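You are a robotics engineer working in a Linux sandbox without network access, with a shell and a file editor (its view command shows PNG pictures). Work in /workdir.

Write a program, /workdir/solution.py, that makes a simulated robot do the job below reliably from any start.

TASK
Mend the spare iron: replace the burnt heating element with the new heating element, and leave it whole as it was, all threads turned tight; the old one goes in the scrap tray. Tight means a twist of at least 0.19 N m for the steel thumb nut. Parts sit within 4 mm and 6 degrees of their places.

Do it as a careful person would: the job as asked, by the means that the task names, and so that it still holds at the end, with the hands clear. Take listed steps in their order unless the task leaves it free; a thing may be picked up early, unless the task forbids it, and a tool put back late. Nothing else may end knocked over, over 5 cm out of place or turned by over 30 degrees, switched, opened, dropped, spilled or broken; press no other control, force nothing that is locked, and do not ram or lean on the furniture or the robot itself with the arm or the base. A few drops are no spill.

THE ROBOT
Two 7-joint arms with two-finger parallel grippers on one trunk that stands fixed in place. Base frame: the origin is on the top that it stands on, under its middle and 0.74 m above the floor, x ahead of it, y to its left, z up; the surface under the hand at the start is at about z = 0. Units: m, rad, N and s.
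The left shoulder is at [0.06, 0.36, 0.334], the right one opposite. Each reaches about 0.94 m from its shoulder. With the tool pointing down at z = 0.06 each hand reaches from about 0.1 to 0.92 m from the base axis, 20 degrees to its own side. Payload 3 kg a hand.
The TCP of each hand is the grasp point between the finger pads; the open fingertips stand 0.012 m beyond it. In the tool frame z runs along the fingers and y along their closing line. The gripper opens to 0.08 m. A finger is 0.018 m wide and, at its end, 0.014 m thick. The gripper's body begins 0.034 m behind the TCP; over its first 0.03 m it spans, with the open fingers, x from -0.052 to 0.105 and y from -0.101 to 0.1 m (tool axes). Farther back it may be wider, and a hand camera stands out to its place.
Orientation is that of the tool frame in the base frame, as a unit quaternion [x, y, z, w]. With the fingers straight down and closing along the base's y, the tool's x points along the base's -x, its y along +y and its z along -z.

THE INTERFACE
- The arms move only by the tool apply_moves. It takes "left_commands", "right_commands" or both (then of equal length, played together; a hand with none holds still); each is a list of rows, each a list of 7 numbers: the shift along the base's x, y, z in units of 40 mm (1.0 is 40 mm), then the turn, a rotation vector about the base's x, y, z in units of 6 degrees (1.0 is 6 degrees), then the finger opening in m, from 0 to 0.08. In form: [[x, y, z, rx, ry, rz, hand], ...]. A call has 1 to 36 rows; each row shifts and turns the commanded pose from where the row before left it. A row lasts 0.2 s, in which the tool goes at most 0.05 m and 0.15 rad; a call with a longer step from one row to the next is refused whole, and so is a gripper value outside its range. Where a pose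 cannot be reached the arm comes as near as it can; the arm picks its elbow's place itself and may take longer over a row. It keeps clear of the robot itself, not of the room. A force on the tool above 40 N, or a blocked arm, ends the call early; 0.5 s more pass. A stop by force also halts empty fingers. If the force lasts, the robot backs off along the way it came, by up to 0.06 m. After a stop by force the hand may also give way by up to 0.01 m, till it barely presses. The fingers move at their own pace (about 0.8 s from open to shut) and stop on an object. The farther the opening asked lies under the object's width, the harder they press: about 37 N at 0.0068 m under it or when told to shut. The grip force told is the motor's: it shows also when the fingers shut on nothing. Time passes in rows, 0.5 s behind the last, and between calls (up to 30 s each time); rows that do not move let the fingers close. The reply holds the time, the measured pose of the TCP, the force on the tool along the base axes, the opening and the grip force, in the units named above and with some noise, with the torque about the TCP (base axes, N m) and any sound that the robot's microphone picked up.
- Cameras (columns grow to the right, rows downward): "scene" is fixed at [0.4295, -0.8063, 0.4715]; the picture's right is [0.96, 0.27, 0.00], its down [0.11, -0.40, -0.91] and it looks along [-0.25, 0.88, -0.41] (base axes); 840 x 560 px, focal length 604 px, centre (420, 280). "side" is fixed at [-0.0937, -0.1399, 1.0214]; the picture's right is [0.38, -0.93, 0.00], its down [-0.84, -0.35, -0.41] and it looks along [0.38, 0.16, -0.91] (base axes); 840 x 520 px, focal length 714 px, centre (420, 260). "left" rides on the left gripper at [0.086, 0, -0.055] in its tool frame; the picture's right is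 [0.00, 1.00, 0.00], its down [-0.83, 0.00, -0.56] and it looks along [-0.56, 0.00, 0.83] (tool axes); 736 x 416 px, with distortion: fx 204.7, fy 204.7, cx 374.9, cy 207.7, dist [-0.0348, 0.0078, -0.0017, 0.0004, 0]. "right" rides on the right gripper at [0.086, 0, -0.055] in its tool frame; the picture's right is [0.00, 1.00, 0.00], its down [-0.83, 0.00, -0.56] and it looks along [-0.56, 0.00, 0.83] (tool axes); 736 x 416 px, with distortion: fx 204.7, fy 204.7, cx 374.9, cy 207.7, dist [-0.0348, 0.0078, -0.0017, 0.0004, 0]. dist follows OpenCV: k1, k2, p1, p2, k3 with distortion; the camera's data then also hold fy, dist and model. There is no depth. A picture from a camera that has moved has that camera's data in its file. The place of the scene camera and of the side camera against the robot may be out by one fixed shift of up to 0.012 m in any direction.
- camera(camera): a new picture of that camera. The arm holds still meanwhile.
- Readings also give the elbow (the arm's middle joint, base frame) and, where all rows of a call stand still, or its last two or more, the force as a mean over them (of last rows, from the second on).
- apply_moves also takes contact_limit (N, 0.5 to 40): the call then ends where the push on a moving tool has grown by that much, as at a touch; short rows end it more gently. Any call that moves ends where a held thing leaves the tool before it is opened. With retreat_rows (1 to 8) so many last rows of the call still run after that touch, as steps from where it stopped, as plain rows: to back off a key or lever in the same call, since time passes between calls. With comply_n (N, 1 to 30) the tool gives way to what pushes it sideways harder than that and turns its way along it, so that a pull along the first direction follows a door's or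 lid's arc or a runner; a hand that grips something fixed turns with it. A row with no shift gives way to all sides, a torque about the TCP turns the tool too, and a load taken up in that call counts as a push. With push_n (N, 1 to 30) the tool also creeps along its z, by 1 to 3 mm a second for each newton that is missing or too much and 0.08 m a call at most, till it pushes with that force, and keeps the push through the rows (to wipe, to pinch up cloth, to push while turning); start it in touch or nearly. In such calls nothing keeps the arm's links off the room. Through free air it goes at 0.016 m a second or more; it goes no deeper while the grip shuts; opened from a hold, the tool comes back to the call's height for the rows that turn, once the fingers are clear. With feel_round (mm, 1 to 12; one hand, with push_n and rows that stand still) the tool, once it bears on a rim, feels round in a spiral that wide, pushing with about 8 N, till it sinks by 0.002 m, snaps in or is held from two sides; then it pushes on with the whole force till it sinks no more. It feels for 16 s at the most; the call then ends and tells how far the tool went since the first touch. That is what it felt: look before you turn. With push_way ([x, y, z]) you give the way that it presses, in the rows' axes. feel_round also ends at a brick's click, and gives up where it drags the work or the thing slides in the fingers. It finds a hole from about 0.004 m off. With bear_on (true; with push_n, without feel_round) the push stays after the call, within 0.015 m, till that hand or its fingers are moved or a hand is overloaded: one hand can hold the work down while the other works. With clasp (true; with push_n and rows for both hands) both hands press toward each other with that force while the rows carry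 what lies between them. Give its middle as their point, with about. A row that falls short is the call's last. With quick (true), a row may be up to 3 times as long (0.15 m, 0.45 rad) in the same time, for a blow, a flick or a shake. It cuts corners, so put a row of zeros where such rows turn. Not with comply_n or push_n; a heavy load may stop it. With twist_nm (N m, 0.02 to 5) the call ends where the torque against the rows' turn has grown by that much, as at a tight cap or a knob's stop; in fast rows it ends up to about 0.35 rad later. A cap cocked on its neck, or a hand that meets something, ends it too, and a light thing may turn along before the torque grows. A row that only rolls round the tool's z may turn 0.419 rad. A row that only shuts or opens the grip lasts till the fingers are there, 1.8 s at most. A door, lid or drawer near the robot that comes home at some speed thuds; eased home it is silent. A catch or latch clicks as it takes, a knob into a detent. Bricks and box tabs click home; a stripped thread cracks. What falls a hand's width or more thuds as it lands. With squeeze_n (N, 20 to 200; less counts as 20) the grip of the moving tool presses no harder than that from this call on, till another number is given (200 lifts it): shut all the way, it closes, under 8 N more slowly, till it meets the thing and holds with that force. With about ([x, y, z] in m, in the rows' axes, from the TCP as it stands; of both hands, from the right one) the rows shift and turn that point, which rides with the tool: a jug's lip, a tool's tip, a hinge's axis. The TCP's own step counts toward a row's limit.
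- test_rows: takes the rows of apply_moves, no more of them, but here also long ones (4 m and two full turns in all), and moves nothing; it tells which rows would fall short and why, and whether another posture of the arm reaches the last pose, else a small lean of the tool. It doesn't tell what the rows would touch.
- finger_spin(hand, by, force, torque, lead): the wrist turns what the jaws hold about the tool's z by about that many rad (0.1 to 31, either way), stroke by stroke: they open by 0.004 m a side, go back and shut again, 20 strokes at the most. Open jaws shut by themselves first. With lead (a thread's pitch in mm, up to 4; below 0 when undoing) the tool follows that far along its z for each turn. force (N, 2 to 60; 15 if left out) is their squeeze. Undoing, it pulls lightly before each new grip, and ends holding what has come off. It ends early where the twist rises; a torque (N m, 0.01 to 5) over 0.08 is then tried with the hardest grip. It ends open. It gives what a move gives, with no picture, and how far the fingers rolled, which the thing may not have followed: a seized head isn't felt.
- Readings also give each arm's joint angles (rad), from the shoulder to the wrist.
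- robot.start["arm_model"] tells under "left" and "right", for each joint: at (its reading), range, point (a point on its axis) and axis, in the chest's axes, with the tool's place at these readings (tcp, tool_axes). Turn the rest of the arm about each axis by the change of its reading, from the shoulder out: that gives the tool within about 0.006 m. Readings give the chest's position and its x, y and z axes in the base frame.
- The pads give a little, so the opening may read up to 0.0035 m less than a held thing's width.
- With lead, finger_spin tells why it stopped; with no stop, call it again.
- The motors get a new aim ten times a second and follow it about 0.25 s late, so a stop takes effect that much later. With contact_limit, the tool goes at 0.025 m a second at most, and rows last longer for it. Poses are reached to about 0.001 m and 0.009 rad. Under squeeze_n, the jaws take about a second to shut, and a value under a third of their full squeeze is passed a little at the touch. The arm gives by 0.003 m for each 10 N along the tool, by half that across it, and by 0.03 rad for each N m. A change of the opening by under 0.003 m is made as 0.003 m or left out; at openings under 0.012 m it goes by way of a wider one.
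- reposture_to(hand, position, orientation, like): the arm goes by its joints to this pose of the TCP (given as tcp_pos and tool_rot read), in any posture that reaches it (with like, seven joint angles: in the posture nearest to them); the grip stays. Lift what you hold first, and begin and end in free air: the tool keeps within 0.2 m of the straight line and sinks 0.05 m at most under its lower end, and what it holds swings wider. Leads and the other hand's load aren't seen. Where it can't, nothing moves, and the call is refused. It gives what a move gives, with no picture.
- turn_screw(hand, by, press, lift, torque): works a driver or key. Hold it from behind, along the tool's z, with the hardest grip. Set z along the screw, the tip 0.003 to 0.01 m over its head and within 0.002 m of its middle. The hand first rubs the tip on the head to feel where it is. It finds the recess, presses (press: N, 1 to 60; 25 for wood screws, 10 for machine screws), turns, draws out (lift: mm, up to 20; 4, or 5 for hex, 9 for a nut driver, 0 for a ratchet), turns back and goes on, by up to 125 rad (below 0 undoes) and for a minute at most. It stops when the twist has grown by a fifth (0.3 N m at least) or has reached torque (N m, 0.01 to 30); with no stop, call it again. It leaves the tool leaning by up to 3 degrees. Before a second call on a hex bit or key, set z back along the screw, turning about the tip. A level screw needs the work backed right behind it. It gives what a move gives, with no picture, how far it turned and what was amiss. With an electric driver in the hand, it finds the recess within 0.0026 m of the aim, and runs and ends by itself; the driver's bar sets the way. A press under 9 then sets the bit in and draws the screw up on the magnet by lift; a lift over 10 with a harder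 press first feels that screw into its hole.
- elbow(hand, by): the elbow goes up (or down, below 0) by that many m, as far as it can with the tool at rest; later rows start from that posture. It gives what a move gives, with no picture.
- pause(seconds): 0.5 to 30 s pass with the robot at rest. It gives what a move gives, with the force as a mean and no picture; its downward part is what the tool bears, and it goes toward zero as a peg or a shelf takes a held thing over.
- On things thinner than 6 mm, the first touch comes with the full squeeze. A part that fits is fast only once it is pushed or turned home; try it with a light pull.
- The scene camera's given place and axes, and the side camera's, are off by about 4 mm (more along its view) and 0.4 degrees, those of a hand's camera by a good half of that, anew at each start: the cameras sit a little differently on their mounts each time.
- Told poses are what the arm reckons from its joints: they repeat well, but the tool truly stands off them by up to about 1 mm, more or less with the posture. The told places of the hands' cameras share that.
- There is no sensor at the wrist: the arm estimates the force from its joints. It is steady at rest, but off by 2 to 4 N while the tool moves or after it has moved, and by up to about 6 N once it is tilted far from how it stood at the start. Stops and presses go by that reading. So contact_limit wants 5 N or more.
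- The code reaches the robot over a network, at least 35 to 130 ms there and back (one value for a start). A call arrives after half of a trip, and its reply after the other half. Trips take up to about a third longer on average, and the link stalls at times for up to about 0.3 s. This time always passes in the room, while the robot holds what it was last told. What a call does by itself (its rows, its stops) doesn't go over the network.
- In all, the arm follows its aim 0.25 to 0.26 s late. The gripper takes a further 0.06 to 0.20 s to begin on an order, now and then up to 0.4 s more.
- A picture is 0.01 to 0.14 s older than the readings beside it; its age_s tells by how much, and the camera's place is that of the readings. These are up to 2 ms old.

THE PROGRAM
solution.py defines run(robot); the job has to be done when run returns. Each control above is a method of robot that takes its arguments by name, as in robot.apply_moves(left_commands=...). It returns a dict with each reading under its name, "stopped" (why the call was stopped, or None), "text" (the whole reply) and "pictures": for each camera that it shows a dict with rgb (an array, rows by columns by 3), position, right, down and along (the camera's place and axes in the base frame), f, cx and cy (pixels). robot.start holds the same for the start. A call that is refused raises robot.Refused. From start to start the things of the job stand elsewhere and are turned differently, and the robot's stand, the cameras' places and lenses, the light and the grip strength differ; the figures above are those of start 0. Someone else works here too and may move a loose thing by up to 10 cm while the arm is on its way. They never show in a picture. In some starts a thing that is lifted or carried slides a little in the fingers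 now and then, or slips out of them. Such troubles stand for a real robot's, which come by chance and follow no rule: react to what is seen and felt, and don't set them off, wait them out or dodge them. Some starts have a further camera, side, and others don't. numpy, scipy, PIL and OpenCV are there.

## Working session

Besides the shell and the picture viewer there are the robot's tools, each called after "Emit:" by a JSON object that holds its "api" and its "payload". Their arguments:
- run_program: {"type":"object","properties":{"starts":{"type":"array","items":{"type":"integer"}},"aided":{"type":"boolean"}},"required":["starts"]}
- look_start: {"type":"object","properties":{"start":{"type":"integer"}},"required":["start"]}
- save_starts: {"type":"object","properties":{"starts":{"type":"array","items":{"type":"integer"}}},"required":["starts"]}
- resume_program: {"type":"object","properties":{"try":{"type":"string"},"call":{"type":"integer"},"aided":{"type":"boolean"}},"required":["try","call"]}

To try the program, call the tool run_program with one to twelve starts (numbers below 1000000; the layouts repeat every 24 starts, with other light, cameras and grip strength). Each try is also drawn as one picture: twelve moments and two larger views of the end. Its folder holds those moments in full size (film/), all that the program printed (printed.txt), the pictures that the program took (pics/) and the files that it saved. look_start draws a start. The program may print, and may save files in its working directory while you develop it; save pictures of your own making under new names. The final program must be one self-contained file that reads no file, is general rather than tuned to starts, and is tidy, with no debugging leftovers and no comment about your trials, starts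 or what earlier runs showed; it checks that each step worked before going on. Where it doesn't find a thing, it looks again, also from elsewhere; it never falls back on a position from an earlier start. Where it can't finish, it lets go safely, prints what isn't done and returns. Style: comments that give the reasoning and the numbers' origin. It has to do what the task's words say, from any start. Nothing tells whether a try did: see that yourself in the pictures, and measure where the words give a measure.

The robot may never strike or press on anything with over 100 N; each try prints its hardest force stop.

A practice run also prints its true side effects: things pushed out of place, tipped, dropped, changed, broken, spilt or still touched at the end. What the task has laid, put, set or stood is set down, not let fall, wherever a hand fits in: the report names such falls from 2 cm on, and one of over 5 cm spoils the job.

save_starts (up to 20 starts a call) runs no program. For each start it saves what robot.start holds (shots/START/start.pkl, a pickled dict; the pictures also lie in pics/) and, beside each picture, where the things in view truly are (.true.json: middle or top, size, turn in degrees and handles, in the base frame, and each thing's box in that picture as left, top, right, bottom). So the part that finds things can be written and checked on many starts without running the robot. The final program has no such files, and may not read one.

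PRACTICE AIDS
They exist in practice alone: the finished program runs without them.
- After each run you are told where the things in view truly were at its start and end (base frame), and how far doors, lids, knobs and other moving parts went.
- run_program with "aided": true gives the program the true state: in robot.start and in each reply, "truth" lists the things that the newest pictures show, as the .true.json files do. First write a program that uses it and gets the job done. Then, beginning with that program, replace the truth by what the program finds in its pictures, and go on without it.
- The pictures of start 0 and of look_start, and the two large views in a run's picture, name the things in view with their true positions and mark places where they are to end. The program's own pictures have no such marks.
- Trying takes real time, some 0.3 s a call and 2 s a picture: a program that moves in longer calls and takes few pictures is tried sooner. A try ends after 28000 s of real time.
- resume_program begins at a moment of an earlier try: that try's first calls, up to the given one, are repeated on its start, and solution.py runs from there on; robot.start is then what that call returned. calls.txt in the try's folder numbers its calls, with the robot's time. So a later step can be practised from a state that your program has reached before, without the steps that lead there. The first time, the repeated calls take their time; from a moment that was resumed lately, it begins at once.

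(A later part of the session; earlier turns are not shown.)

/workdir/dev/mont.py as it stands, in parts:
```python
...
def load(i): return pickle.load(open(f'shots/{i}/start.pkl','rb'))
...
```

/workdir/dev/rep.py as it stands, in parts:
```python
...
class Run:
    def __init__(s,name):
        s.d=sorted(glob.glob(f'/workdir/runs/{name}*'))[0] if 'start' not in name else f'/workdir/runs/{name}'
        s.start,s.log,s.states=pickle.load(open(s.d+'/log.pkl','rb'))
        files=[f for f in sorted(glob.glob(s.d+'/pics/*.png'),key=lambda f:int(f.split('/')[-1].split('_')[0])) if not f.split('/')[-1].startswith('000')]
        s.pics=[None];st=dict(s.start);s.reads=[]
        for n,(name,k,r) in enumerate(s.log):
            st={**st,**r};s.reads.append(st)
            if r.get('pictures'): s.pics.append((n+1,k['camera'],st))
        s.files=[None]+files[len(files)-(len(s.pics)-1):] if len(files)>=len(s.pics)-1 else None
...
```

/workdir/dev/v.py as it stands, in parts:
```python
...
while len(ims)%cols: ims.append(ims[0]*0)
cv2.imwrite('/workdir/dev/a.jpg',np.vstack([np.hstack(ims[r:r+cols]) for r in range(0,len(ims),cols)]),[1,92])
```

```bash
cd /workdir; cat src/e_arm.py
```

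```text
# ---------------------------------------------------------------------------
# The arms.
# ---------------------------------------------------------------------------

DOWN = turn(y=180)           # fingers down, closing along y, camera toward the robot
# A wall shelf overhangs the bench, out of all the hand cameras' sight. These
# are its two lower front corners (x, z) with the robot standing at its nearest.
SHELF = ((0.223, 0.714), (0.243, 0.694))
# Left to itself the elbow rides high, into that shelf. So it is kept swung
# inward: most when the arm points ahead, less when it points across, where
# the camera mast is near. These are bearings of the wrist and their swings.
SWINGS = ((-65, -35, -10), (25, 33, 48))
HEADROOM = 0.085             # the forearm's radius of 0.06, and 0.025 to spare
WRIST_ROOM = 0.067           # the wrist's radius of 0.055, and 0.012 to spare
# The mast's foot and direction. Nearer than 0.08 m to it, the robot throws its
# elbow over to the other side, through the shelf; MAST_ROOM stays clear of that.
MAST, MAST_ROOM = (np.array([0, 0, 0.1]), unit(np.array([-0.1, 0, 0.45]))), 0.098
# The same holds nearer than this to the middle of the other arm's shoulder:
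# for the forearm's axis, and for the hub that stands 0.08 m inward from the wrist.
SHOULDER_ROOM = np.array([[0.252], [0.184]])
# Joint angles of either arm in such a posture, with the wrist straight ahead.
AHEAD = np.array([-1.5, -0.55, 1.5, 2.4, 0.75, 0.9, 0.0])


def roll_of(change):
    """The share of a change of pose that is a turn about z, in rad."""
    return np.arctan2(change[1, 0] - change[0, 1], change[0, 0] + change[1, 1])


def between(start, end, roll=0.0, stride=0.03):
    """Poses along a straight line, a row apart. Of the two ways round the
    tool's z, it takes the one nearer to roll."""
    change = inverse(start) @ end
    roll += (roll_of(change) - roll + np.pi) % (2 * np.pi) - np.pi
    lean = rotvec_of(change @ pose_of(rotvec=-roll * UP))
    way = end[:3, 3] - start[:3, 3]
    count = int(max(np.linalg.norm(way) / stride, (abs(roll) + np.linalg.norm(lean)) / 0.14)) + 1
    return [pose_of(k * way) @ start @ pose_of(rotvec=k * lean) @ pose_of(rotvec=k * roll * UP)
            for k in np.arange(1, count + 1) / count]


class Chain:
    """An arm's joints, to foresee which poses it can take. tall: the things
    on the bench that stand high enough for the wrist to meet them."""

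    def __init__(self, model, chest, tall):
        self.at, self.tall = np.array(model["at"]), tall
        self.low, self.high = np.array(model["range"]).T
        # A straighter shoulder, elbow or wrist leaves the arm's motion ill defined.
        self.high[1], self.low[[3, 5]] = -0.08, (0.5, 0.25)
        # The elbow can't be swung while one of these is within 0.2 rad of its end.
        self.low[[0, 2]] += 0.22
        self.high[[0, 2]] -= 0.22
        self.points, self.axes = np.array(model["point"]) + chest, unit(np.array(model["axis"]))
        self.skew = np.cross(np.eye(3), self.axes[:, None])
        self.tool = pose_of(np.add(model["tcp"], chest), rotvec_of(np.array(model["tool_axes"]).T))
        self.side = np.sign(self.points[1, 1])

    def place(self, angles):
        """The tool's pose, and each joint's point and axis."""
        change = (angles - self.at)[:, None, None]
        turns = np.tile(np.eye(4), (7, 1, 1))
        turns[:, :3, :3] += np.sin(change) * self.skew + (1 - np.cos(change)) * self.skew @ self.skew
        turns[:, :3, 3] = self.points - dot(turns[:, :3, :3], self.points[:, None])
        for k in range(1, 7):
            turns[k] = turns[k - 1] @ turns[k]
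        points = dot(turns[:, :3, :3], self.points[:, None]) + turns[:, :3, 3]
        return turns[6] @ self.tool, points, dot(turns[:, :3, :3], self.axes[:, None])

    def swing(self, points, extra=0.0):
        """How far the elbow is swung inward and how far it should be, in
        degrees, and the way in which it would have to go."""
        line, upper = unit(points[4] - points[1]), points[3] - points[1]
        inward = unit(np.array([line[1], -line[0], 0])) * self.side
        top = unit(UP - line[2] * line)
        wanted = np.interp(np.degrees(np.arctan2(line[1] * self.side, line[0])), *SWINGS) + extra
        way = np.cos(np.radians(wanted)) * inward - np.sin(np.radians(wanted)) * top
        return np.degrees(np.arctan2(upper @ inward, upper @ top)), wanted, way

    def posture(self, pose, angles=None, swung=True, extra=0.0):
        """The joint angles for a pose, or None: with the elbow swung as it should
        be (or extra degrees more), or else as the robot finds them, by the least
        change. Given the angles of a pose nearby, the wrist rolls on from them."""
        fresh = angles is None
        if fresh:
            angles = AHEAD.copy()
            x, y = (pose[:3, 3] - self.points[1])[:2]
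            angles[0] -= self.side * np.arctan2(y, x)
            angles[6] -= self.side * roll_of(inverse(self.place(angles)[0]) @ pose)
        for _ in range(25):
            tool, points, axes = self.place(angles)
            way = self.swing(points, extra)[2] * swung
            gap = np.append(pose_gap(tool, pose), way @ (points[1] - points[3]))
            if np.abs(gap).max() < 0.001:
                middle = (self.low[6] + self.high[6]) / 2
                return angles - np.eye(7)[6] * fresh * 2 * np.pi * round((angles[6] - middle) / (2 * np.pi))
            moves = np.cross(axes[:, None], [tool[:3, 3], points[3]] - points[:, None])
            rates = np.column_stack([moves[:, 0], axes, moves[:, 1] @ way * (np.arange(7) < 3)])
            step = rates @ np.linalg.solve(rates.T @ rates + 1e-5 * np.eye(7), gap)
            angles = angles + step * min(1, 0.5 / np.abs(step).max())
        return None

    def room(self, angles):
        """How much room is left to each joint's limits, and to the shelf, the
        mast, the other shoulder and the tall things."""
        _, points, axes = self.place(angles)
        forearm = points[4] + np.linspace(0, 0.31, 8)[:, None] * axes[4] * self.side
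        links = np.vstack([forearm, points[3] + np.linspace(-0.06, 0.06, 3)[:, None] * axes[3]])
        wrist = np.array([forearm[:2], points[4] - np.outer((0.0, 0.08), axes[5]) * self.side])
        shelf = min(np.hypot((x - links[:, 0]).clip(0), (z - links[:, 2]).clip(0)).min() for x, z in SHELF)
        mast = np.linalg.norm(np.cross(links - MAST[0], MAST[1]), axis=1).min()
        shoulder = np.linalg.norm(wrist - points[1] * [1, -1, 1], axis=2) - SHOULDER_ROOM
        tall = min([thing.distance(wrist).min() for thing in self.tall if thing.pose is not None], default=1)
        return np.r_[np.minimum(angles - self.low, self.high - angles),
                     shelf - HEADROOM, mast - MAST_ROOM, shoulder.min(), tall - WRIST_ROOM]

    def can_follow(self, path, spare):
        """Whether each joint keeps spare rad from its limits along a path, and
        the arm has room. A tight start may be left, but not kept."""
        angles, least = None, None
        for pose in path:
            angles = self.posture(pose, angles)
            if angles is None:
                return False
            room = self.room(angles) - np.repeat([spare, 0.004], (7, 4))
            least = np.minimum(room - 0.01, 0) if least is None else least
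            if np.any(room < least):
                return False
        return room.min() >= 0

    def leeway(self, angles):
        """The room, and how much farther the elbow may drift either way, in rad."""
        swing, wanted, _ = self.swing(self.place(angles)[1])
        return np.r_[self.room(angles), np.radians([swing - max(10, wanted - 20), wanted + 18 - swing])]

    def stretch(self, angles, path):
        """How many rows of a path pass before the leeway is used up."""
        least = np.minimum(self.leeway(angles) - 0.001, 0)
        for count, pose in enumerate(path):
            angles = self.posture(pose, angles, swung=False)
            if angles is None or np.any(self.leeway(angles) < least):
                return count
        return len(path)


@functools.lru_cache(maxsize=None)
def hand_shape(millimetres, in_view=False):
    return solid(*gripper(millimetres / 1000)[3 if in_view else 0:])


class Astray(Trouble):
    """A thing is not where it was thought to be, and has to be looked for."""

    def __init__(self, thing, sign):
        super().__init__(f"the {thing.name} {sign}")
        self.thing = thing


class Arm:
    """One arm with its camera. readings are shared: each reply tells of both."""

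    def __init__(self, robot, side, readings, tall):
        self.robot, self.side, self.readings = robot, side, readings
        self.chain = Chain(robot.start["arm_model"][side], np.array(robot.start["chest position"]), tall)
        self.mount, self.calibrated = np.zeros(6), False
        self.opening = 0.08
        # The part in the fingers, the same as a thing in the tool frame, and its grip.
        self.part = self.load = self.grip = None

    def read(self, name):
        return self.readings[f"{self.side}_{name}"]

    @property
    def pose(self):
        return pose_of(self.read("tcp_pos"), Rotation.from_quat(self.read("tool_rot")).as_rotvec())

    @property
    def angles(self):
        return np.array(self.read("joint angles"))

    @property
    def hold(self):
        """The grip as it was last seen to be."""
        return Grip(inverse(self.load.pose), self.grip.width)

    @property
    def flipped(self):
        """Whether the shoulder or the elbow has gone over to its other side."""
        return self.angles[1] > 0 or self.chain.swing(self.chain.place(self.angles)[1])[0] < 3

    def hand(self, pose, opening=None, in_view=False):
        opening = self.read("gripper_width") if opening is None else opening
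        return Thing(hand_shape(round(1000 * opening), in_view), pose)

    def call(self, control, **arguments):
        """Gives a control to the robot; tells why it stopped, if it did."""
        try:
            reply = getattr(self.robot, control)(**arguments)
        except self.robot.Refused as refusal:
            raise Trouble(f"the {self.side} arm refused to move: {refusal}") from None
        self.readings.update(reply)
        if self.part:
            self.part.pose = self.pose @ self.load.pose
            # The pads give by up to 3.5 mm; any narrower, and they are empty.
            if self.read("gripper_width") < self.grip.width - 0.005:
                raise Astray(self.forget(), "is not in the fingers")
        return reply["stopped"] or ""

    def view(self):
        picture = self.robot.camera(camera=self.side)["pictures"][self.side]
        return View(picture, self.mount, self.hand(self.pose, in_view=True))

    def forget(self):
        part, self.part, self.load, self.grip = self.part, None, None, None
        return part

    def play(self, path, rest=2, **options):
        """Runs through the poses and lets the arm settle; tells why it stopped."""
        units = np.repeat([0.04, np.radians(6)], 3)
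        steps = [pose_gap(a, b) / units for a, b in zip([self.pose] + path, path)] + [np.zeros(6)] * rest
        rows = [step.tolist() + [self.opening] for step in steps]
        return self.call("apply_moves", **{f"{self.side}_commands": rows}, **options)

    def reposture(self, angles):
        pose = self.chain.place(angles)[0]
        stopped = self.call("reposture_to", hand=self.side, position=pose[:3, 3].tolist(),
                            orientation=Rotation.from_matrix(pose[:3, :3]).as_quat().tolist(), like=angles.tolist())
        if stopped:
            raise Trouble(f"the {self.side} arm could not change its posture: {stopped}")

    def set_elbow(self, path=()):
        """Swings the elbow so that it stays in bounds for as much of a path as can be."""
        pose, chain = self.pose, self.chain
        postures = (chain.posture(pose, self.angles, extra=extra) for extra in (0, -6, 6, -12, 12))
        angles = max((a for a in postures if a is not None), default=self.angles,
                     key=lambda a: (min(chain.room(a).min(), 0), chain.stretch(a, path)))
        now, then = chain.place(self.angles)[1], chain.place(angles)[1]
        # Lowering a flipped elbow would only swing it farther out.
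        if abs(chain.swing(now)[0] - chain.swing(then)[0]) > 3 and not self.flipped:
            self.call("elbow", hand=self.side, by=then[3, 2] - now[3, 2])

    def prepare(self, goal):
        """Sets the elbow for a straight move beforehand. The tool's true place
        changes a little with the posture, so that comes before the last look."""
        path = between(self.pose, goal, stride=0.015)
        if self.chain.stretch(self.angles, path) < len(path):
            self.set_elbow(path)

    def follow(self, path, **touch):
        """Goes along a path, halting wherever the elbow has to be set. With a
        contact_limit it may end at a touch, and tells whether it did."""
        while path:
            count = self.chain.stretch(self.angles, path[:24])
            if count < min(len(path), 5):
                self.set_elbow(path[:24])
                count = max(self.chain.stretch(self.angles, path[:24]), 2)
            # Over a long way the elbow's drift is hard to foresee, so it is read anew in between.
            count = count if touch else min(count, 12)
            piece, path = path[:count], path[count:]
            stopped = self.play(piece, rest=0 if path else 2, **touch)
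            if stopped and touch:
                return True
            if stopped or np.abs(pose_gap(self.pose, piece[-1]) / np.repeat([0.008, 0.06], 3)).max() > 1:
                raise Trouble(f"the {self.side} hand did not get to {piece[-1][:3, 3].round(3)} {stopped}")
        return False

    def move(self, goal, stride=0.03):
        self.follow(between(self.pose, goal, stride=stride))

    def feel(self, goal, stride=0.005, limit=6):
        """A slow straight move that ends at a touch; tells whether it did.
        The force estimate is off by up to 4 N in motion, hence 6 N."""
        return self.follow(between(self.pose, goal, stride=stride), contact_limit=limit)

    def sweep(self, way):
        """How far the wrist can roll that way, in rad. It stays 0.2 short of what
        limits it, as the robot does. More than 2 would swing the elbow too far."""
        path = [self.pose @ pose_of(rotvec=0.1 * k * way * UP) for k in range(1, 23)]
        return 0.1 * max(self.chain.stretch(self.angles, path) - 2, 0)

    def jaws(self, opening):
        self.opening = opening
        self.play([], rest=4, squeeze_n=200)
```

```bash
cd /workdir; cat dev/dry5.py dev/t46.py dev/t55.py; ls runs/033_start113 runs/033_start127; wc -l runs/033_start1{13,19,27}/calls.txt; cat runs/033_start1{13,27}/printed.txt
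```

```text
# dry test of parked parts that someone has moved: python3 dry5.py first last [repeats]
import dry as D,sys,time,os
from dry import *
def setup(i):
    R,j=make(i);j.survey()
    aside=[j.cover,j.handle,*j.nuts[::-1]]
    hands=[j.left.hand(p@j.burnt.grips[0].pose) for p in (j.burnt.pose,j.tray.pose@shift(z=.004)@j.burnt.upright)]
    allot_parking(aside,j.parking,j.things(*aside),hands+[j.tray],j.bench.pose[:3,3])
    return R,j,aside,dict(R.q)
def case(S,i,k,n,go=True):
    R,j,aside,q=S;rng=np.random.default_rng([i,k,n]);part=aside[k]
    R.q.update(q)
    for a in (j.left,j.right): a.forget();a.readings.update(R.upd(a.side))
    j.arm=j.left
    for m,p in enumerate(aside): p.pose=j.bench.pose@p.asides[0] if m>=k else j.sole.pose@p.seat
    j.burnt.pose=j.tray.pose@shift(z=.004)@j.burnt.upright;j.new.pose=j.sole.pose
    home=part.pose
    for _ in range(100):
        a=rng.uniform(0,2*np.pi);d=rng.uniform(.04,.1);part.pose=shift(d*np.cos(a),d*np.sin(a))@home
        if clearance(part,j.things(part)+[j.tray])>float(os.environ.get('C',.01)) and carry(part.pose,part.shape.probes)[:,1].max()-j.bench.pose[1,3]<.6:break
    p=part.middle.round(3);t0=time.time();j.out.clear()
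    goals=[(j.sole,shift(z=THREAD*(k>1))@part.seat@turn(z=y)) for y in ((0,-90,90,180) if k>1 else (0,))]
    if not go: return j,part,goals
    try: j.bring(part,goals,.004);res='ok'
    except Trouble as e:
        res='FAIL '+str(e)[-40:]+f' wall {j.bench.pose[0,3]+.41-p[0]:.3f} leaf {p[1]-j.leaflet.pose[1,3]-.21:.3f}'
    print((i,k,n),part.name,p[:2],' '.join(j.out),res,f'cpu {time.time()-t0:.0f}',flush=True)
if __name__=='__main__':
    for i in range(int(sys.argv[1]),int(sys.argv[2])):
        S=setup(i)
        for k in range(4):
            for n in range(int(sys.argv[3])): case(S,i,k,n)
import sys,time
sys.path.insert(0,'/workdir/dev')
from rep import *
np.set_printoptions(precision=3,suppress=True,linewidth=200)
def job(name,call,which='bring'):
    r=Run(name);k=[i for i,s in enumerate(r.states) if s[2]['call']<=call and s[0]==which][-1]
    j=job_at(r,r.states[k][2]['call'],k)
    for p,a in zip(j.parts,r.states[k][2]['asides']):
        if p.shape is not ELEMENT:p.asides=[np.array(x) for x in a]
    return r,j,[p for p in j.parts if p.name==r.states[k][1]][0]
def why(j,arm,part,pose,grip,ease):
    room,floor,spare=ease;low=pose@grip.pose
    if arm.hand(low,grip.opening).bottom<floor:return 'floor'
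    high=j.above(part,pose)@grip.pose
    for nm,step in (('low',low),('high',high),('leave',j.leaving(part,low))):
        a=arm.chain.posture(step)
        if a is None:return 'noik'
        rm=arm.chain.room(a)-np.repeat([spare,.004],(7,4))
        if rm.min()<0:return ['q1','q2','q3','q4','q5','q6','q7','shelf','mast','shoulder','tall'][rm.argmin()]
    for step in [low]+between(low,high,stride=.02):
        for t in j.things(part):
            if clearance(arm.hand(step,grip.opening),[t],room)<room:return getattr(t,'name','room')
    if pose is part.pose and not route(arm,READY[arm.side],high,j.things(),grip.opening):return 'route'
    return 'OK'
if __name__=='__main__':
  import collections
  for name,call in (('028_start12',352),('028_start8',254),('028_start12',247),('028_start5',177)):
    r,j,part=job(name,call)
    print(name,part.middle,'axis',part.pose[:3,2],'bench',j.bench.pose[:3,3],'aside',(j.bench.pose@part.asides[0])[:3,3])
    for arm in (j.left,j.right):
        w=[why(j,arm,part,part.pose,g,SCANT) for g in part.grips+part.makeshifts]
        print('  ',arm.side,dict(collections.Counter(w)),[(i,round((part.grips+part.makeshifts)[i].slant)) for i,x in enumerate(w) if x=='OK'])
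from dry5 import *
import collections
src=open('t46.py').read();exec(src[src.index('def why'):src.index('if __name__')],globals())
np.set_printoptions(precision=3,suppress=True,linewidth=200)
for i,k,n in ((15,3,2),(8,2,2),(10,0,0)):
    S=setup(i);j,part,goals=case(S,i,k,n,False);gs=part.grips+part.makeshifts;arm=j.left
    w=[why(j,arm,part,part.pose,g,SCANT) for g in gs];ok=[i for i,x in enumerate(w) if x=='OK']
    print(part.name,part.middle,'parked',[carry(j.bench.pose@p.asides[0],p.shape.middle)[:2] for p in S[2]],'wall',j.bench.pose[0,3]+.41)
    for sl in (0,20,40):print('  ',sl,dict(collections.Counter(x for x,g in zip(w,gs) if round(g.slant)==sl)))
    for i in ok[:2]:
        g=gs[i];so=j.stopovers(part,g,goals);high=j.above(part,part.pose)@g.pose
        load=Thing(part.shape,inverse(g.pose))
        print('  ',i,len(so),'start room',arm.chain.room(arm.chain.posture(high))[7:],clearance(arm.hand(high,g.width),j.things(part)),clearance(Thing(part.shape,high@load.pose),j.things(part)),'toready',bool(route(arm,high,READY['left'],j.things(part),g.width,load)))
runs/033_start113:
calls.txt
film
film.png
pics
printed.txt
solution.py

runs/033_start127:
calls.txt
film
film.png
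pics
printed.txt
solution.py
  719 runs/033_start113/calls.txt
 1034 runs/033_start119/calls.txt
  607 runs/033_start127/calls.txt
 2360 total
Stopped because the front nut can be taken by neither hand as it seems to lie, after too many mishaps. Not done: taking the iron apart; putting the burnt element in the scrap tray; fitting the new element, the cover and the handle; turning the nuts tight; checking the work; drawing the hand back.
Stopped because the handle can be taken by neither hand as it seems to lie, after too many mishaps. Not done: fitting the new element, the cover and the handle; turning the nuts tight; checking the work; drawing the hand back.
```

```bash
cd /workdir; cat dev/dry.py; cat src/c_parts.py; head -5 runs/033_start113/calls.txt; ls dev/data/033_113/pics | head -5;  ls dev/data/033_113/pics | wc -l
```

```text
import sys,glob,time,traceback
sys.path.insert(0,'/workdir/dev')
from geo import start,things
exec(''.join(open(f).read() for f in sorted(glob.glob('/workdir/src/[a-z]_*.py'))),globals())
T=lambda t:pose_of((*t['centre'][:2],0))@turn(z=t['yaw']+90)
def jac(c,q):
    tool,p,a=c.place(q);return tool,np.hstack([np.cross(a,tool[:3,3]-p),a]).T
def reach(c,angles,pose):
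    low=np.array([-2.86,-1.73,-2.86,.1,-2.86,-.58,c.low[6]]);high=np.array([2.86,1.73,2.86,3.04,2.86,3.12,c.high[6]])
    for _ in range(15):
        tool,J=jac(c,angles);gap=pose_gap(tool,pose)
        if np.abs(gap).max()<0.0005: return angles
        for _ in range(2):
            step=J.T@np.linalg.solve(J@J.T+1e-4*np.eye(6),gap)
            stuck=(angles+step<low)|(angles+step>high)
            if not stuck.any():break
            J[:,stuck]=0
        angles=angles+step.clip(-.3,.3)
VERB=False
def WHY(s,h,c,q,P):
    r=getattr(s.job,h).chain.room(q);s.worst=np.minimum(getattr(s,'worst',r),r);a,b,_=c.swing(c.place(q)[1])
    if VERB and (r[8]+MAST_ROOM<0.088 or r[7]+HEADROOM<0.078 or a<3 or r[9]<-.003 or r[10]<-.003) and getattr(s,'lastn',0)!=s.n:
        s.lastn=s.n
        print('   ',s.n,h,P[:3,3].round(3),'yaw',round(yaw_of(P@DOWN)),'tilt',round(180-tilt_of(P)),'sh %.0f tall %.0f mast %.0f head %.0f swing %.0f/%.0f'%(r[9]*1000,r[10]*1000,1000*(r[8]+MAST_ROOM),1000*(r[7]+HEADROOM),a,b),'>'.join(f.name for f in traceback.extract_stack()[3:-2]),s.job.out[-1:])
class Fake:
    class Refused(Exception):pass
    def __init__(s,i):
        s.start=start(i);s.st={k:v for k,v in s.start.items() if k not in('pictures','arm_model')}
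        s.ch={h:Chain(s.start['arm_model'][h],np.array(s.start['chest position']),[]) for h in('left','right')}
        s.q={h:np.array(s.st[h+'_joint angles']) for h in s.ch}; s.spins=[];s.mast=1;s.rows=0;s.n=0;s.head=1;s.el=0;s.rp=0;s.drift=0;s.low=99
        for h in s.ch: s.upd(h)
    def upd(s,h):
        P=s.ch[h].place(s.q[h])[0];s.st[h+'_tcp_pos']=P[:3,3].tolist();s.st[h+'_tool_rot']=Rotation.from_matrix(P[:3,:3]).as_quat().tolist();s.st[h+'_joint angles']=s.q[h].tolist()
        s.st['stopped']=None;return dict(s.st)
    def apply_moves(s,**k):
        h='left' if 'left_commands' in k else 'right';rows=k[h+'_commands'];assert 0<len(rows)<=36,len(rows)
        c=s.ch[h];P=c.place(s.q[h])[0];s.n+=1
        for r in rows:
            r=np.array(r);d=np.r_[r[:3]*.04,np.radians(r[3:6]*6)];assert np.linalg.norm(d[:3])<=.05 and np.linalg.norm(d[3:])<=.15,d
            P=nudged(P,d,P[:3,3]);q=reach(c,s.q[h],P);s.rows+=1
            if q is None: print('    short',h,P[:3,3].round(3),round(yaw_of(P)),s.q[h].round(2));break
            s.q[h]=q
            if s.n>2:
                WHY(s,h,c,q,P);s.mast=min(s.mast,c.room(q)[8]+MAST_ROOM);s.head=min(s.head,c.room(q)[7]+HEADROOM);a,b,_=c.swing(c.place(q)[1]);s.drift=max(s.drift,abs(a-b));s.low=min(s.low,a)
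        s.st[h+'_gripper_width']=max(rows[-1][6],max([a.grip.width for a in(s.job.left,s.job.right) if a.part and a.side==h]+[0]))
        return s.upd(h)
    def elbow(s,hand,by):
        s.el+=1;c=s.ch[hand];P,p,_=c.place(s.q[hand]);w=c.swing(p)[1]
        qs=[q for q in (c.posture(P,s.q[hand],extra=e) for e in np.arange(-18,19,1.5) if w+e>0) if q is not None]
        s.q[hand]=min(qs,key=lambda q:abs(c.place(q)[1][3,2]-p[3,2]-by));return s.upd(hand)
    def reposture_to(s,hand,position,orientation,like):
        s.rp+=1;s.q[hand]=np.array(like);return s.upd(hand)
    def finger_spin(s,hand,by,**k):
        c=s.ch[hand];P=c.place(s.q[hand])[0]
        for k in np.linspace(0,1,12): s.q[hand]=reach(c,s.q[hand],P@pose_of(rotvec=k*by*UP))
        s.spins.append(round(abs(by),1))
        r=s.upd(hand);r['stopped']=None if len(s.spins)%5<3 else 'it has come off' if by<0 else 'torque asked for'
        if by>0: s.job.nuts[int(P[1,3]<s.job.sole.pose[1,3])].pose[2,3]=0
        return r#;return r
    def camera(s,camera): return {'pictures':{camera:s.start['pictures'][camera]}}
def make(i,moved={}):
    th=things(i);R=Fake(i);j=R.job=Job(R)
    tr={'mat':pose_of(np.array([*th['iron cover']['centre'][:2],0])-[0,.003,0]),'scrap tray':T(th['scrap tray']),'leaflet':T(th['spare iron leaflet']),
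        'new element':T(th['heating element'])@shift(z=0.008)@j.new.upright}
    for k,v in moved.items(): tr[k]=v(tr[k])
    def find(thing,*a,**k): thing.pose=tr[thing.name];return j.arm.view()
    def find_part(part):
        if part.name in tr: part.pose=tr.pop(part.name);return
        t=tilt_of(part.pose);up=part.pose[2,:3]
        if part.shape is NUT: part.pose=part.pose@turn(z=np.degrees(np.arctan2(up[1],up[0])));up=part.pose[2,:3]
        up=max((carry(turn(y=a),UP) for a in part.tilts),key=lambda u:u@up)
        part.pose=part.laid(part.pose,up);j.out.append(f'[{t:.0f}>{tilt_of(part.pose):.0f}]')
    j.find_part=find_part;j.find=find;j.rise=lambda n:0;globals()['search']=lambda v,g,*a,**k:g[0] if setattr(g[0],'match',float(g[0].pose is j.new.pose)) is None else 0;j.track=lambda *a,**k:None;j.weigh=lambda *a:None;j.tr=tr
    def ffit(views,ths,*a,**k):
        for t in ths:t.match=0.9-abs(yaw_of(t.pose))/1000
    globals()['fit']=ffit
    plan=j.plan;j.out=[]
    def p(part,*a,**k):
        t=time.time();r=plan(part,*a,**k);j.out.append(f"{part.name[0]}:{r[0].side[0]}{(part.grips+part.makeshifts).index(r[1])}"+(f"({time.time()-t:.0f}s)" if time.time()-t>3 else ''));return r
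    j.plan=p
    return R,j
def dry(i,verbose=False):
    R,j=make(i);t=time.time()
    try: j.mend();res='ok'
    except Trouble as e:
        res='FAIL '+str(e)
        if verbose: traceback.print_exc()
    print(i,' '.join(j.out),res,f'cpu {time.time()-t:.0f} el {R.el} rp {R.rp} low {R.low:.0f} joint {R.worst[:7].min():.2f} room {(R.worst[7:]*1000).round().astype(int).tolist()} spin {min(R.spins+[9])}',flush=True)
    return j
if __name__=='__main__':
    import os;VERB=bool(os.environ.get('V'))
    for i in map(int,sys.argv[1:]): dry(i,verbose=len(sys.argv)==2)
# ---------------------------------------------------------------------------
# The things of the job, with their measured sizes. The iron's parts are drawn
# where they sit in the whole iron: the origin is on the bench under the
# middle of its mat, and the nose points along -y.
# ---------------------------------------------------------------------------

STUDS = (0.058, -0.0396)     # y of the rear and of the front stud
STUD_TOP = 0.141


def outline(ys, halves, z):
    """The iron's plan at height z, from half widths along y, given in mm."""
    return np.array([(side * half, y, z) for y, half in zip(ys, halves) for side in (-1, 1)]) / 1000


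def sole_shape():
    plate = ((-111, -100, -80, -60, -40, -20, 0, 25, 50, 80, 110.6),
             (0.5, 12.3, 28.8, 41, 49.5, 55.4, 58.8, 59.7, 59.4, 55.1, 47.1))
    rib = ((-58, -38, 0, 77), (3, 17, 25, 25))
    lumps = [(np.vstack([outline(*plate, 16.5), outline(*plate, 17.8)]), BRIGHT, UNSEEN),
             (np.vstack([outline(*rib, 18), outline(*rib, 27)]), UNSEEN, UNSEEN)]
    return Shape(lumps + [(drum(0, y, (0.027, STUD_TOP), 0.0029), ANY, UNSEEN) for y in STUDS])


def element_shape():
    """A tube bent round the sole's rib, with a terminal block across its ends."""
    bends = [(0.032, 0.082), (0.032, 0.0), (0.0234, -0.04), (0.008, -0.064)]
    bends += [(-x, y) for x, y in bends[::-1]]
    tube = [rod((*a, 0.0228), (*b, 0.0228), 0.0045) for a, b in zip(bends, bends[1:])]
    block = box((-0.0342, 0.0342), (0.0803, 0.0948), (0.018, 0.042))
    terminals = [(ring(x, 0.0876, 0.042, 0.003, count=12), UP, ANY) for x in (-0.022, 0.022)]
    return Shape([(block, ANY, ANY)] + [(piece, ANY, UNSEEN) for piece in tube], terminals)


def cover_shape():
    """A shell with a bevelled top, two holes and a black knob with a white ring."""
    ys = np.array([-102, -85, -60, -40, -20, 0, 25, 50, 80, 110.4])
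    halves = np.array([0.5, 17.3, 34.3, 43.5, 49.9, 54.2, 55.8, 55.3, 50.8, 43.3])
    shell = np.vstack([outline(ys, halves, 18), outline(0.975 * ys - 0.6, 0.978 * halves, 49.6),
                       outline(0.947 * ys + 1.4, 0.929 * halves, 52)])
    foot = ring(0, 0.009, 0.0521, 0.016)
    knob = np.vstack([foot, ring(0, 0.009, 0.0706, 0.0147)])
    marks = [(ring(0, y, 0.052, 0.004, count=12), UP, ANY) for y in STUDS]
    marks += [(foot, UP, DARK), (ring(0, 0.009, 0.0706, 0.0104), UP, BRIGHT),
              (ring(0, 0.009, 0.0706, 0.0091), UP, DARK)]
    return Shape([(shell, ANY, UNSEEN), (knob, DARK, UNSEEN)], marks)


def handle_shape():
    """Two bored posts with flared feet, an oval bar between them, a red lamp."""
    lumps = []
    for y, foot in zip(STUDS, (0.0289, 0.0189)):
        sections = [ring(0, y, *size, power=3.2) for size in (
            (0.052, foot, 0.0186), (0.085, 0.0157, 0.0147), (0.112, 0.0161, 0.0159), (0.126, 0.0146, 0.0146))]
        lumps += [np.vstack(sections[:2]), np.vstack(sections[1:])]
    bar = [ring(0, 0.1104, y, 0.0157 * k, 0.0114 * k, power=2.4)[:, [0, 2, 1]]
           for y, k in ((-0.032, 0.87), (-0.01, 0.97), (0.009, 1), (0.028, 0.97), (0.05, 0.87))]
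    lamp = box((-0.0192, -0.014), (-0.047, -0.0307), (0.1045, 0.1176))
    bores = [(ring(0, y, 0.126, 0.0042, count=12), UP, DARK) for y in STUDS]
    return Shape([(lump, DARK, UNSEEN) for lump in lumps + [np.vstack(bar)]] + [(lamp, RED, UNSEEN)], bores)


def nut_shape():
    """A fluted head on a collar, drawn about its own axis at the height of its seat."""
    head = np.vstack([ring(0, 0, 0.1318, 0.0128), ring(0, 0, 0.143, 0.0118)])
    bore = [(ring(0, 0, z, 0.0032, count=12), face, DARK) for z, face in ((0.143, UP), (0.126, -UP))]
    return Shape([(head, ANY, ANY), (drum(0, 0, (0.126, 0.133), 0.0092), ANY, ANY)], bore, spacing=0.0015)


SOLE, ELEMENT, COVER, HANDLE, NUT = sole_shape(), element_shape(), cover_shape(), handle_shape(), nut_shape()
# The mat's edges are rounded, so it looks a little less than 155 x 260 x 8 mm.
MAT = Shape([(box((-0.0771, 0.0771), (-0.1294, 0.1294), (0.0017, 0.0068)), DARK, UNSEEN)])
TRAY = Shape([(np.vstack([box((-0.063, 0.063), (-0.107, 0.107), (0.0,)),
                          box((-0.065, 0.065), (-0.11, 0.11), (0.029,))]), RED, UNSEEN)], spacing=0.006)
# An A3 sheet that leans back at 59 degrees, and the prop behind it.
LEAFLET = Shape([(np.array([(x, y, z) for y in (-0.21, 0.21) for x, z in corners]), look, UNSEEN)
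                 for corners, look in ((((-0.0965, 0.005), (0.061, 0.262), (0.063, 0.261)), BRIGHT),
                                       (((-0.09, 0.0), (0.061, 0.25), (0.0965, 0.0)), UNSEEN))], spacing=0.008)


def gripper(opening):
    """The lumps of the hand in its tool frame; the last five show in its camera."""
    lumps = [box((-0.052, -0.026), (-0.018, 0.018), (-0.08, -0.044)),     # plug box
             box((0.026, 0.105), (-0.014, 0.014), (-0.09, -0.043)),       # camera
             drum(0, 0, (-0.26, -0.105), 0.05),                           # wrist
             box((-0.026, 0.026), (-0.101, 0.101), (-0.105, -0.034))]     # body
    for side in (-1, 1):
        pad = opening / 2 + np.array([0.0, 0.004, 0.014, 0.016, 0.036])
        lumps.append(box((-0.009, 0.009), side * pad[[0, 2]], (-0.004, 0.014)))
        lumps.append(np.vstack([box((-0.009, 0.009), side * pad[[1, 3]], (-0.002,)),
                                box((-0.014, 0.014), side * pad[[2, 4]], (-0.034,))]))
    return lumps


def solid(*lumps):
    """A shape that is only kept clear of, not looked for."""
    return Shape([(lump, UNSEEN, UNSEEN) for lump in lumps], spacing=0.01)


# The tray is found by its outline, but only its walls are in the way.
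TRAY_WALLS = solid(*(box(x * np.array([0.062, 0.065]), (-0.11, 0.11), (0.0, 0.029)) for x in (-1, 1)),
                   *(box((-0.065, 0.065), y * np.array([0.107, 0.11]), (0.0, 0.029)) for y in (-1, 1)))


1 2.1 s apply_moves
2 4.6 s reposture_to
3 7.9 s reposture_to
4 9.4 s apply_moves
5 12.8 s reposture_to
000_left.json
000_left.png
000_right.json
000_right.png
000_scene.json
372
```

```bash
cd /workdir; cat dev/lib.py; sed -n 100,200p runs/033_start113/calls.txt | cut -c1-110 | awk '{printf "%s | ", $0} NR%3==0{print ""}'
```

```text
import sys,glob,pickle
sys.path.insert(0,'/workdir/dev')
from geo import shot,start,things
exec(''.join(open(f).read() for f in sorted(glob.glob('/workdir/src/[a-f]_*.py'))),globals())
CAMT=np.eye(4);CAMT[:3]=np.column_stack([[0,1,0],[-0.8269,0,-0.5624],[-0.5624,0,0.8269],[0.085,0.0003,-0.0559]])
def mkview(c,mount,w=None):
    if w is None: w=c.get('rep',{}).get('left_gripper_width',0.05)
    v=View(c,mount,None); v.tool=v.told@inverse(CAMT)
    ls=gripper(w); ls=ls[3:]
    v.hand=Thing(Shape([(l,UNSEEN,UNSEEN) for l in ls],spacing=1),v.tool); v.rgb=c['rgb']; return v
COL={ANY:(0,255,255),DARK:(0,255,0),BRIGHT:(255,255,0),RED:(255,0,0)}
def draw(v,ths,others=(),sc=3,crop=None,pad=12,tag=''):
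    E=[v.edges(t,[o for o in (*ths,*others) if o is not t]) for t in ths]
    px=np.vstack([e[1] for e in E]);lk=np.concatenate([e[3] for e in E])
    if crop is None:
        if len(px)==0: crop=(0,0,736,416)
        else: crop=(*np.maximum(px.min(0)-pad,0).astype(int),*np.minimum(px.max(0)+pad,[736,416]).astype(int))
    if sc>20: sc=sc/max(crop[2]-crop[0],crop[3]-crop[1])
    im=cv2.resize(v.rgb[crop[1]:crop[3],crop[0]:crop[2],::-1],None,fx=sc,fy=sc,interpolation=cv2.INTER_CUBIC)
    im=(255*(im/255.)**0.75).astype(np.uint8)
    for p,l in zip(px,lk):
        q=((p-crop[:2]+.5)*sc-.5); cv2.circle(im,(int(round(q[0])),int(round(q[1]))),1,COL[l],-1)
    cv2.putText(im,str(tag),(3,14),0,.5,(0,255,255))
    return im
def sheet(ims,cols=2,f='a'):
    H=max(i.shape[0] for i in ims);W=max(i.shape[1] for i in ims)
    ims=[np.pad(i,((0,H-i.shape[0]),(0,W-i.shape[1]),(0,0))) for i in ims]
    while len(ims)%cols: ims.append(ims[0]*0)
    cv2.imwrite(f'/workdir/dev/{f}.jpg',np.vstack([np.hstack(ims[r:r+cols]) for r in range(0,len(ims),cols)]),[1,90])
def ortho(v,pose,xs,ys,z,res=0.0003,grid=0.01):
    # rows = x, cols = y in the frame `pose`
    X,Y=np.meshgrid(np.arange(xs[0],xs[1],res),np.arange(ys[0],ys[1],res),indexing='ij')
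    px=v.project(carry(pose,np.stack([X,Y,X*0+z],-1))).astype(np.float32)
    im=cv2.remap(v.rgb[:,:,::-1].copy(),px,None,cv2.INTER_CUBIC); im=(255*(im/255.)**0.7).astype(np.uint8)
    for x in np.arange(np.ceil(xs[0]/grid),xs[1]/grid):
        for y in np.arange(np.ceil(ys[0]/grid),ys[1]/grid):
            cv2.circle(im,(int(round((y*grid-ys[0])/res)),int(round((x*grid-xs[0])/res))),2 if x%5==0 and y%5==0 else 1,(0,0,255) if x==0 or y==0 else (0,255,0),-1)
    return im
def show(T): return np.round(T[:3,3]*1000,1).tolist(),np.round(np.degrees(rotvec_of(T)),2).tolist()
100 475.3 s finger_spin | 101 475.4 s camera | 102 476.6 s elbow | 
103 479.2 s apply_moves | 104 479.3 s camera | 105 490.2 s finger_spin | 
106 494.1 s apply_moves | 107 503.1 s finger_spin | 108 504.5 s apply_moves | 
109 506.1 s apply_moves | 110 506.1 s camera | 111 511.1 s apply_moves | 
112 513.4 s apply_moves | 113 514.8 s elbow | 114 517.0 s apply_moves | 
115 517.1 s camera | 116 520.2 s apply_moves | 117 522.8 s apply_moves | 
118 526.2 s apply_moves | 119 527.8 s apply_moves | 120 529.2 s apply_moves | 
121 529.3 s camera | 122 530.9 s apply_moves | 123 534.1 s apply_moves | 
124 535.3 s elbow | 125 537.3 s apply_moves | 126 537.4 s camera | 
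127 538.6 s apply_moves | 128 541.0 s apply_moves | 129 541.1 s camera | 
130 545.2 s apply_moves | 131 556.3 s finger_spin | 132 560.4 s apply_moves | 
133 571.8 s finger_spin | 134 575.9 s apply_moves | 135 586.8 s finger_spin | 
136 586.9 s camera | 137 591.0 s apply_moves | 138 591.1 s camera | 
139 602.4 s finger_spin | 140 606.5 s apply_moves | 141 617.7 s finger_spin | 
142 621.8 s apply_moves | 143 632.2 s finger_spin | 144 636.3 s apply_moves | 
145 646.9 s finger_spin | 146 647.0 s camera | 147 651.1 s apply_moves | 
148 651.1 s camera | 149 662.3 s finger_spin | 150 666.4 s apply_moves | 
151 676.8 s finger_spin | 152 680.9 s apply_moves | 153 691.6 s finger_spin | 
154 695.7 s apply_moves | 155 706.1 s finger_spin | 156 706.2 s camera | 
157 710.3 s apply_moves | 158 710.4 s camera | 159 721.2 s finger_spin | 
160 725.3 s apply_moves | 161 736.0 s finger_spin | 162 740.1 s apply_moves | 
163 751.1 s finger_spin | 164 755.2 s apply_moves | 165 765.9 s finger_spin | 
166 766.0 s camera | 167 770.1 s apply_moves | 168 770.1 s camera | 
169 781.0 s finger_spin | 170 785.1 s apply_moves | 171 796.1 s finger_spin | 
172 800.2 s apply_moves | 173 810.9 s finger_spin | 174 815.0 s apply_moves | 
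175 825.9 s finger_spin | 176 825.9 s camera | 177 830.0 s apply_moves | 
178 830.1 s camera | 179 838.9 s finger_spin | 180 840.2 s apply_moves | 
181 841.8 s apply_moves | 182 841.9 s camera | 183 845.6 s apply_moves | 
184 847.4 s apply_moves | 185 849.6 s apply_moves | 186 849.6 s camera | 
187 852.7 s apply_moves | 188 852.8 s camera | 189 855.9 s apply_moves | 
190 857.3 s apply_moves | 191 857.3 s camera | 192 872.8 s camera | 
193 874.9 s apply_moves | 194 875.0 s camera | 195 878.6 s apply_moves | 
196 878.7 s camera | 197 880.9 s apply_moves | 198 883.8 s apply_moves | 
199 885.0 s apply_moves | 200 885.1 s camera | 
```

```bash
cd /workdir; ls dev/data/033_113/pics | grep png | sed -n 38,62p | tr '\n' ' '; grep -n camera runs/033_start113/calls.txt | awk '{print NR":"$1}' | sed -n 36,58p | tr '\n' ' '; cat dev/data/033_113/pics/040_left.json 2>/dev/null | head -c 700
```

```text
195_left.png 204_left.png 206_left.png 216_left.png 218_left.png 222_left.png 226_left.png 228_left.png 231_left.png 232_left.png 235_left.png 237_left.png 241_left.png 244_left.png 248_left.png 253_left.png 257_left.png 258_left.png 263_left.png 265_left.png 269_left.png 275_left.png 278_left.png 279_left.png 285_left.png 36:168:168 37:176:176 38:178:178 39:182:182 40:186:186 41:188:188 42:191:191 43:192:192 44:194:194 45:196:196 46:200:200 47:203:203 48:207:207 49:211:211 50:215:215 51:216:216 52:221:221 53:223:223 54:227:227 55:233:233 56:236:236 57:237:237 58:242:242 
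```

```bash
cd /workdir/dev; cat > sh.py <<'E'
# sh.py DIR first last [step] [cols] [scale]: sheet of the k-th camera calls' pictures (k from 1)
import sys,glob,json,cv2,numpy as np
d=sys.argv[1];fs=[f for f in sorted(glob.glob(d+'/pics/*.png'),key=lambda f:int(f.split('/')[-1].split('_')[0])) if '/000_' not in f]
ks=eval(sys.argv[2]);cols=int(sys.argv[3]) if len(sys.argv)>3 else 2;sc=float(sys.argv[4]) if len(sys.argv)>4 else 1
ims=[]
for k in ks:
    im=cv2.imread(fs[k-1]);j=json.load(open(fs[k-1][:-3]+'json'))
    im=cv2.resize(im,None,fx=sc,fy=sc,interpolation=cv2.INTER_AREA)
    cv2.putText(im,f"{k} {np.round(j['position'],3).tolist()}",(3,14),0,.45,(0,255,255));ims.append(im)
while len(ims)%cols:ims.append(ims[0]*0)
cv2.imwrite('/workdir/dev/a.jpg',np.vstack([np.hstack(ims[r:r+cols]) for r in range(0,len(ims),cols)]),[1,88])
E
python3 sh.py data/033_113 '[39,40,41,42,45,46]' 2
```

```text
(no output)
```

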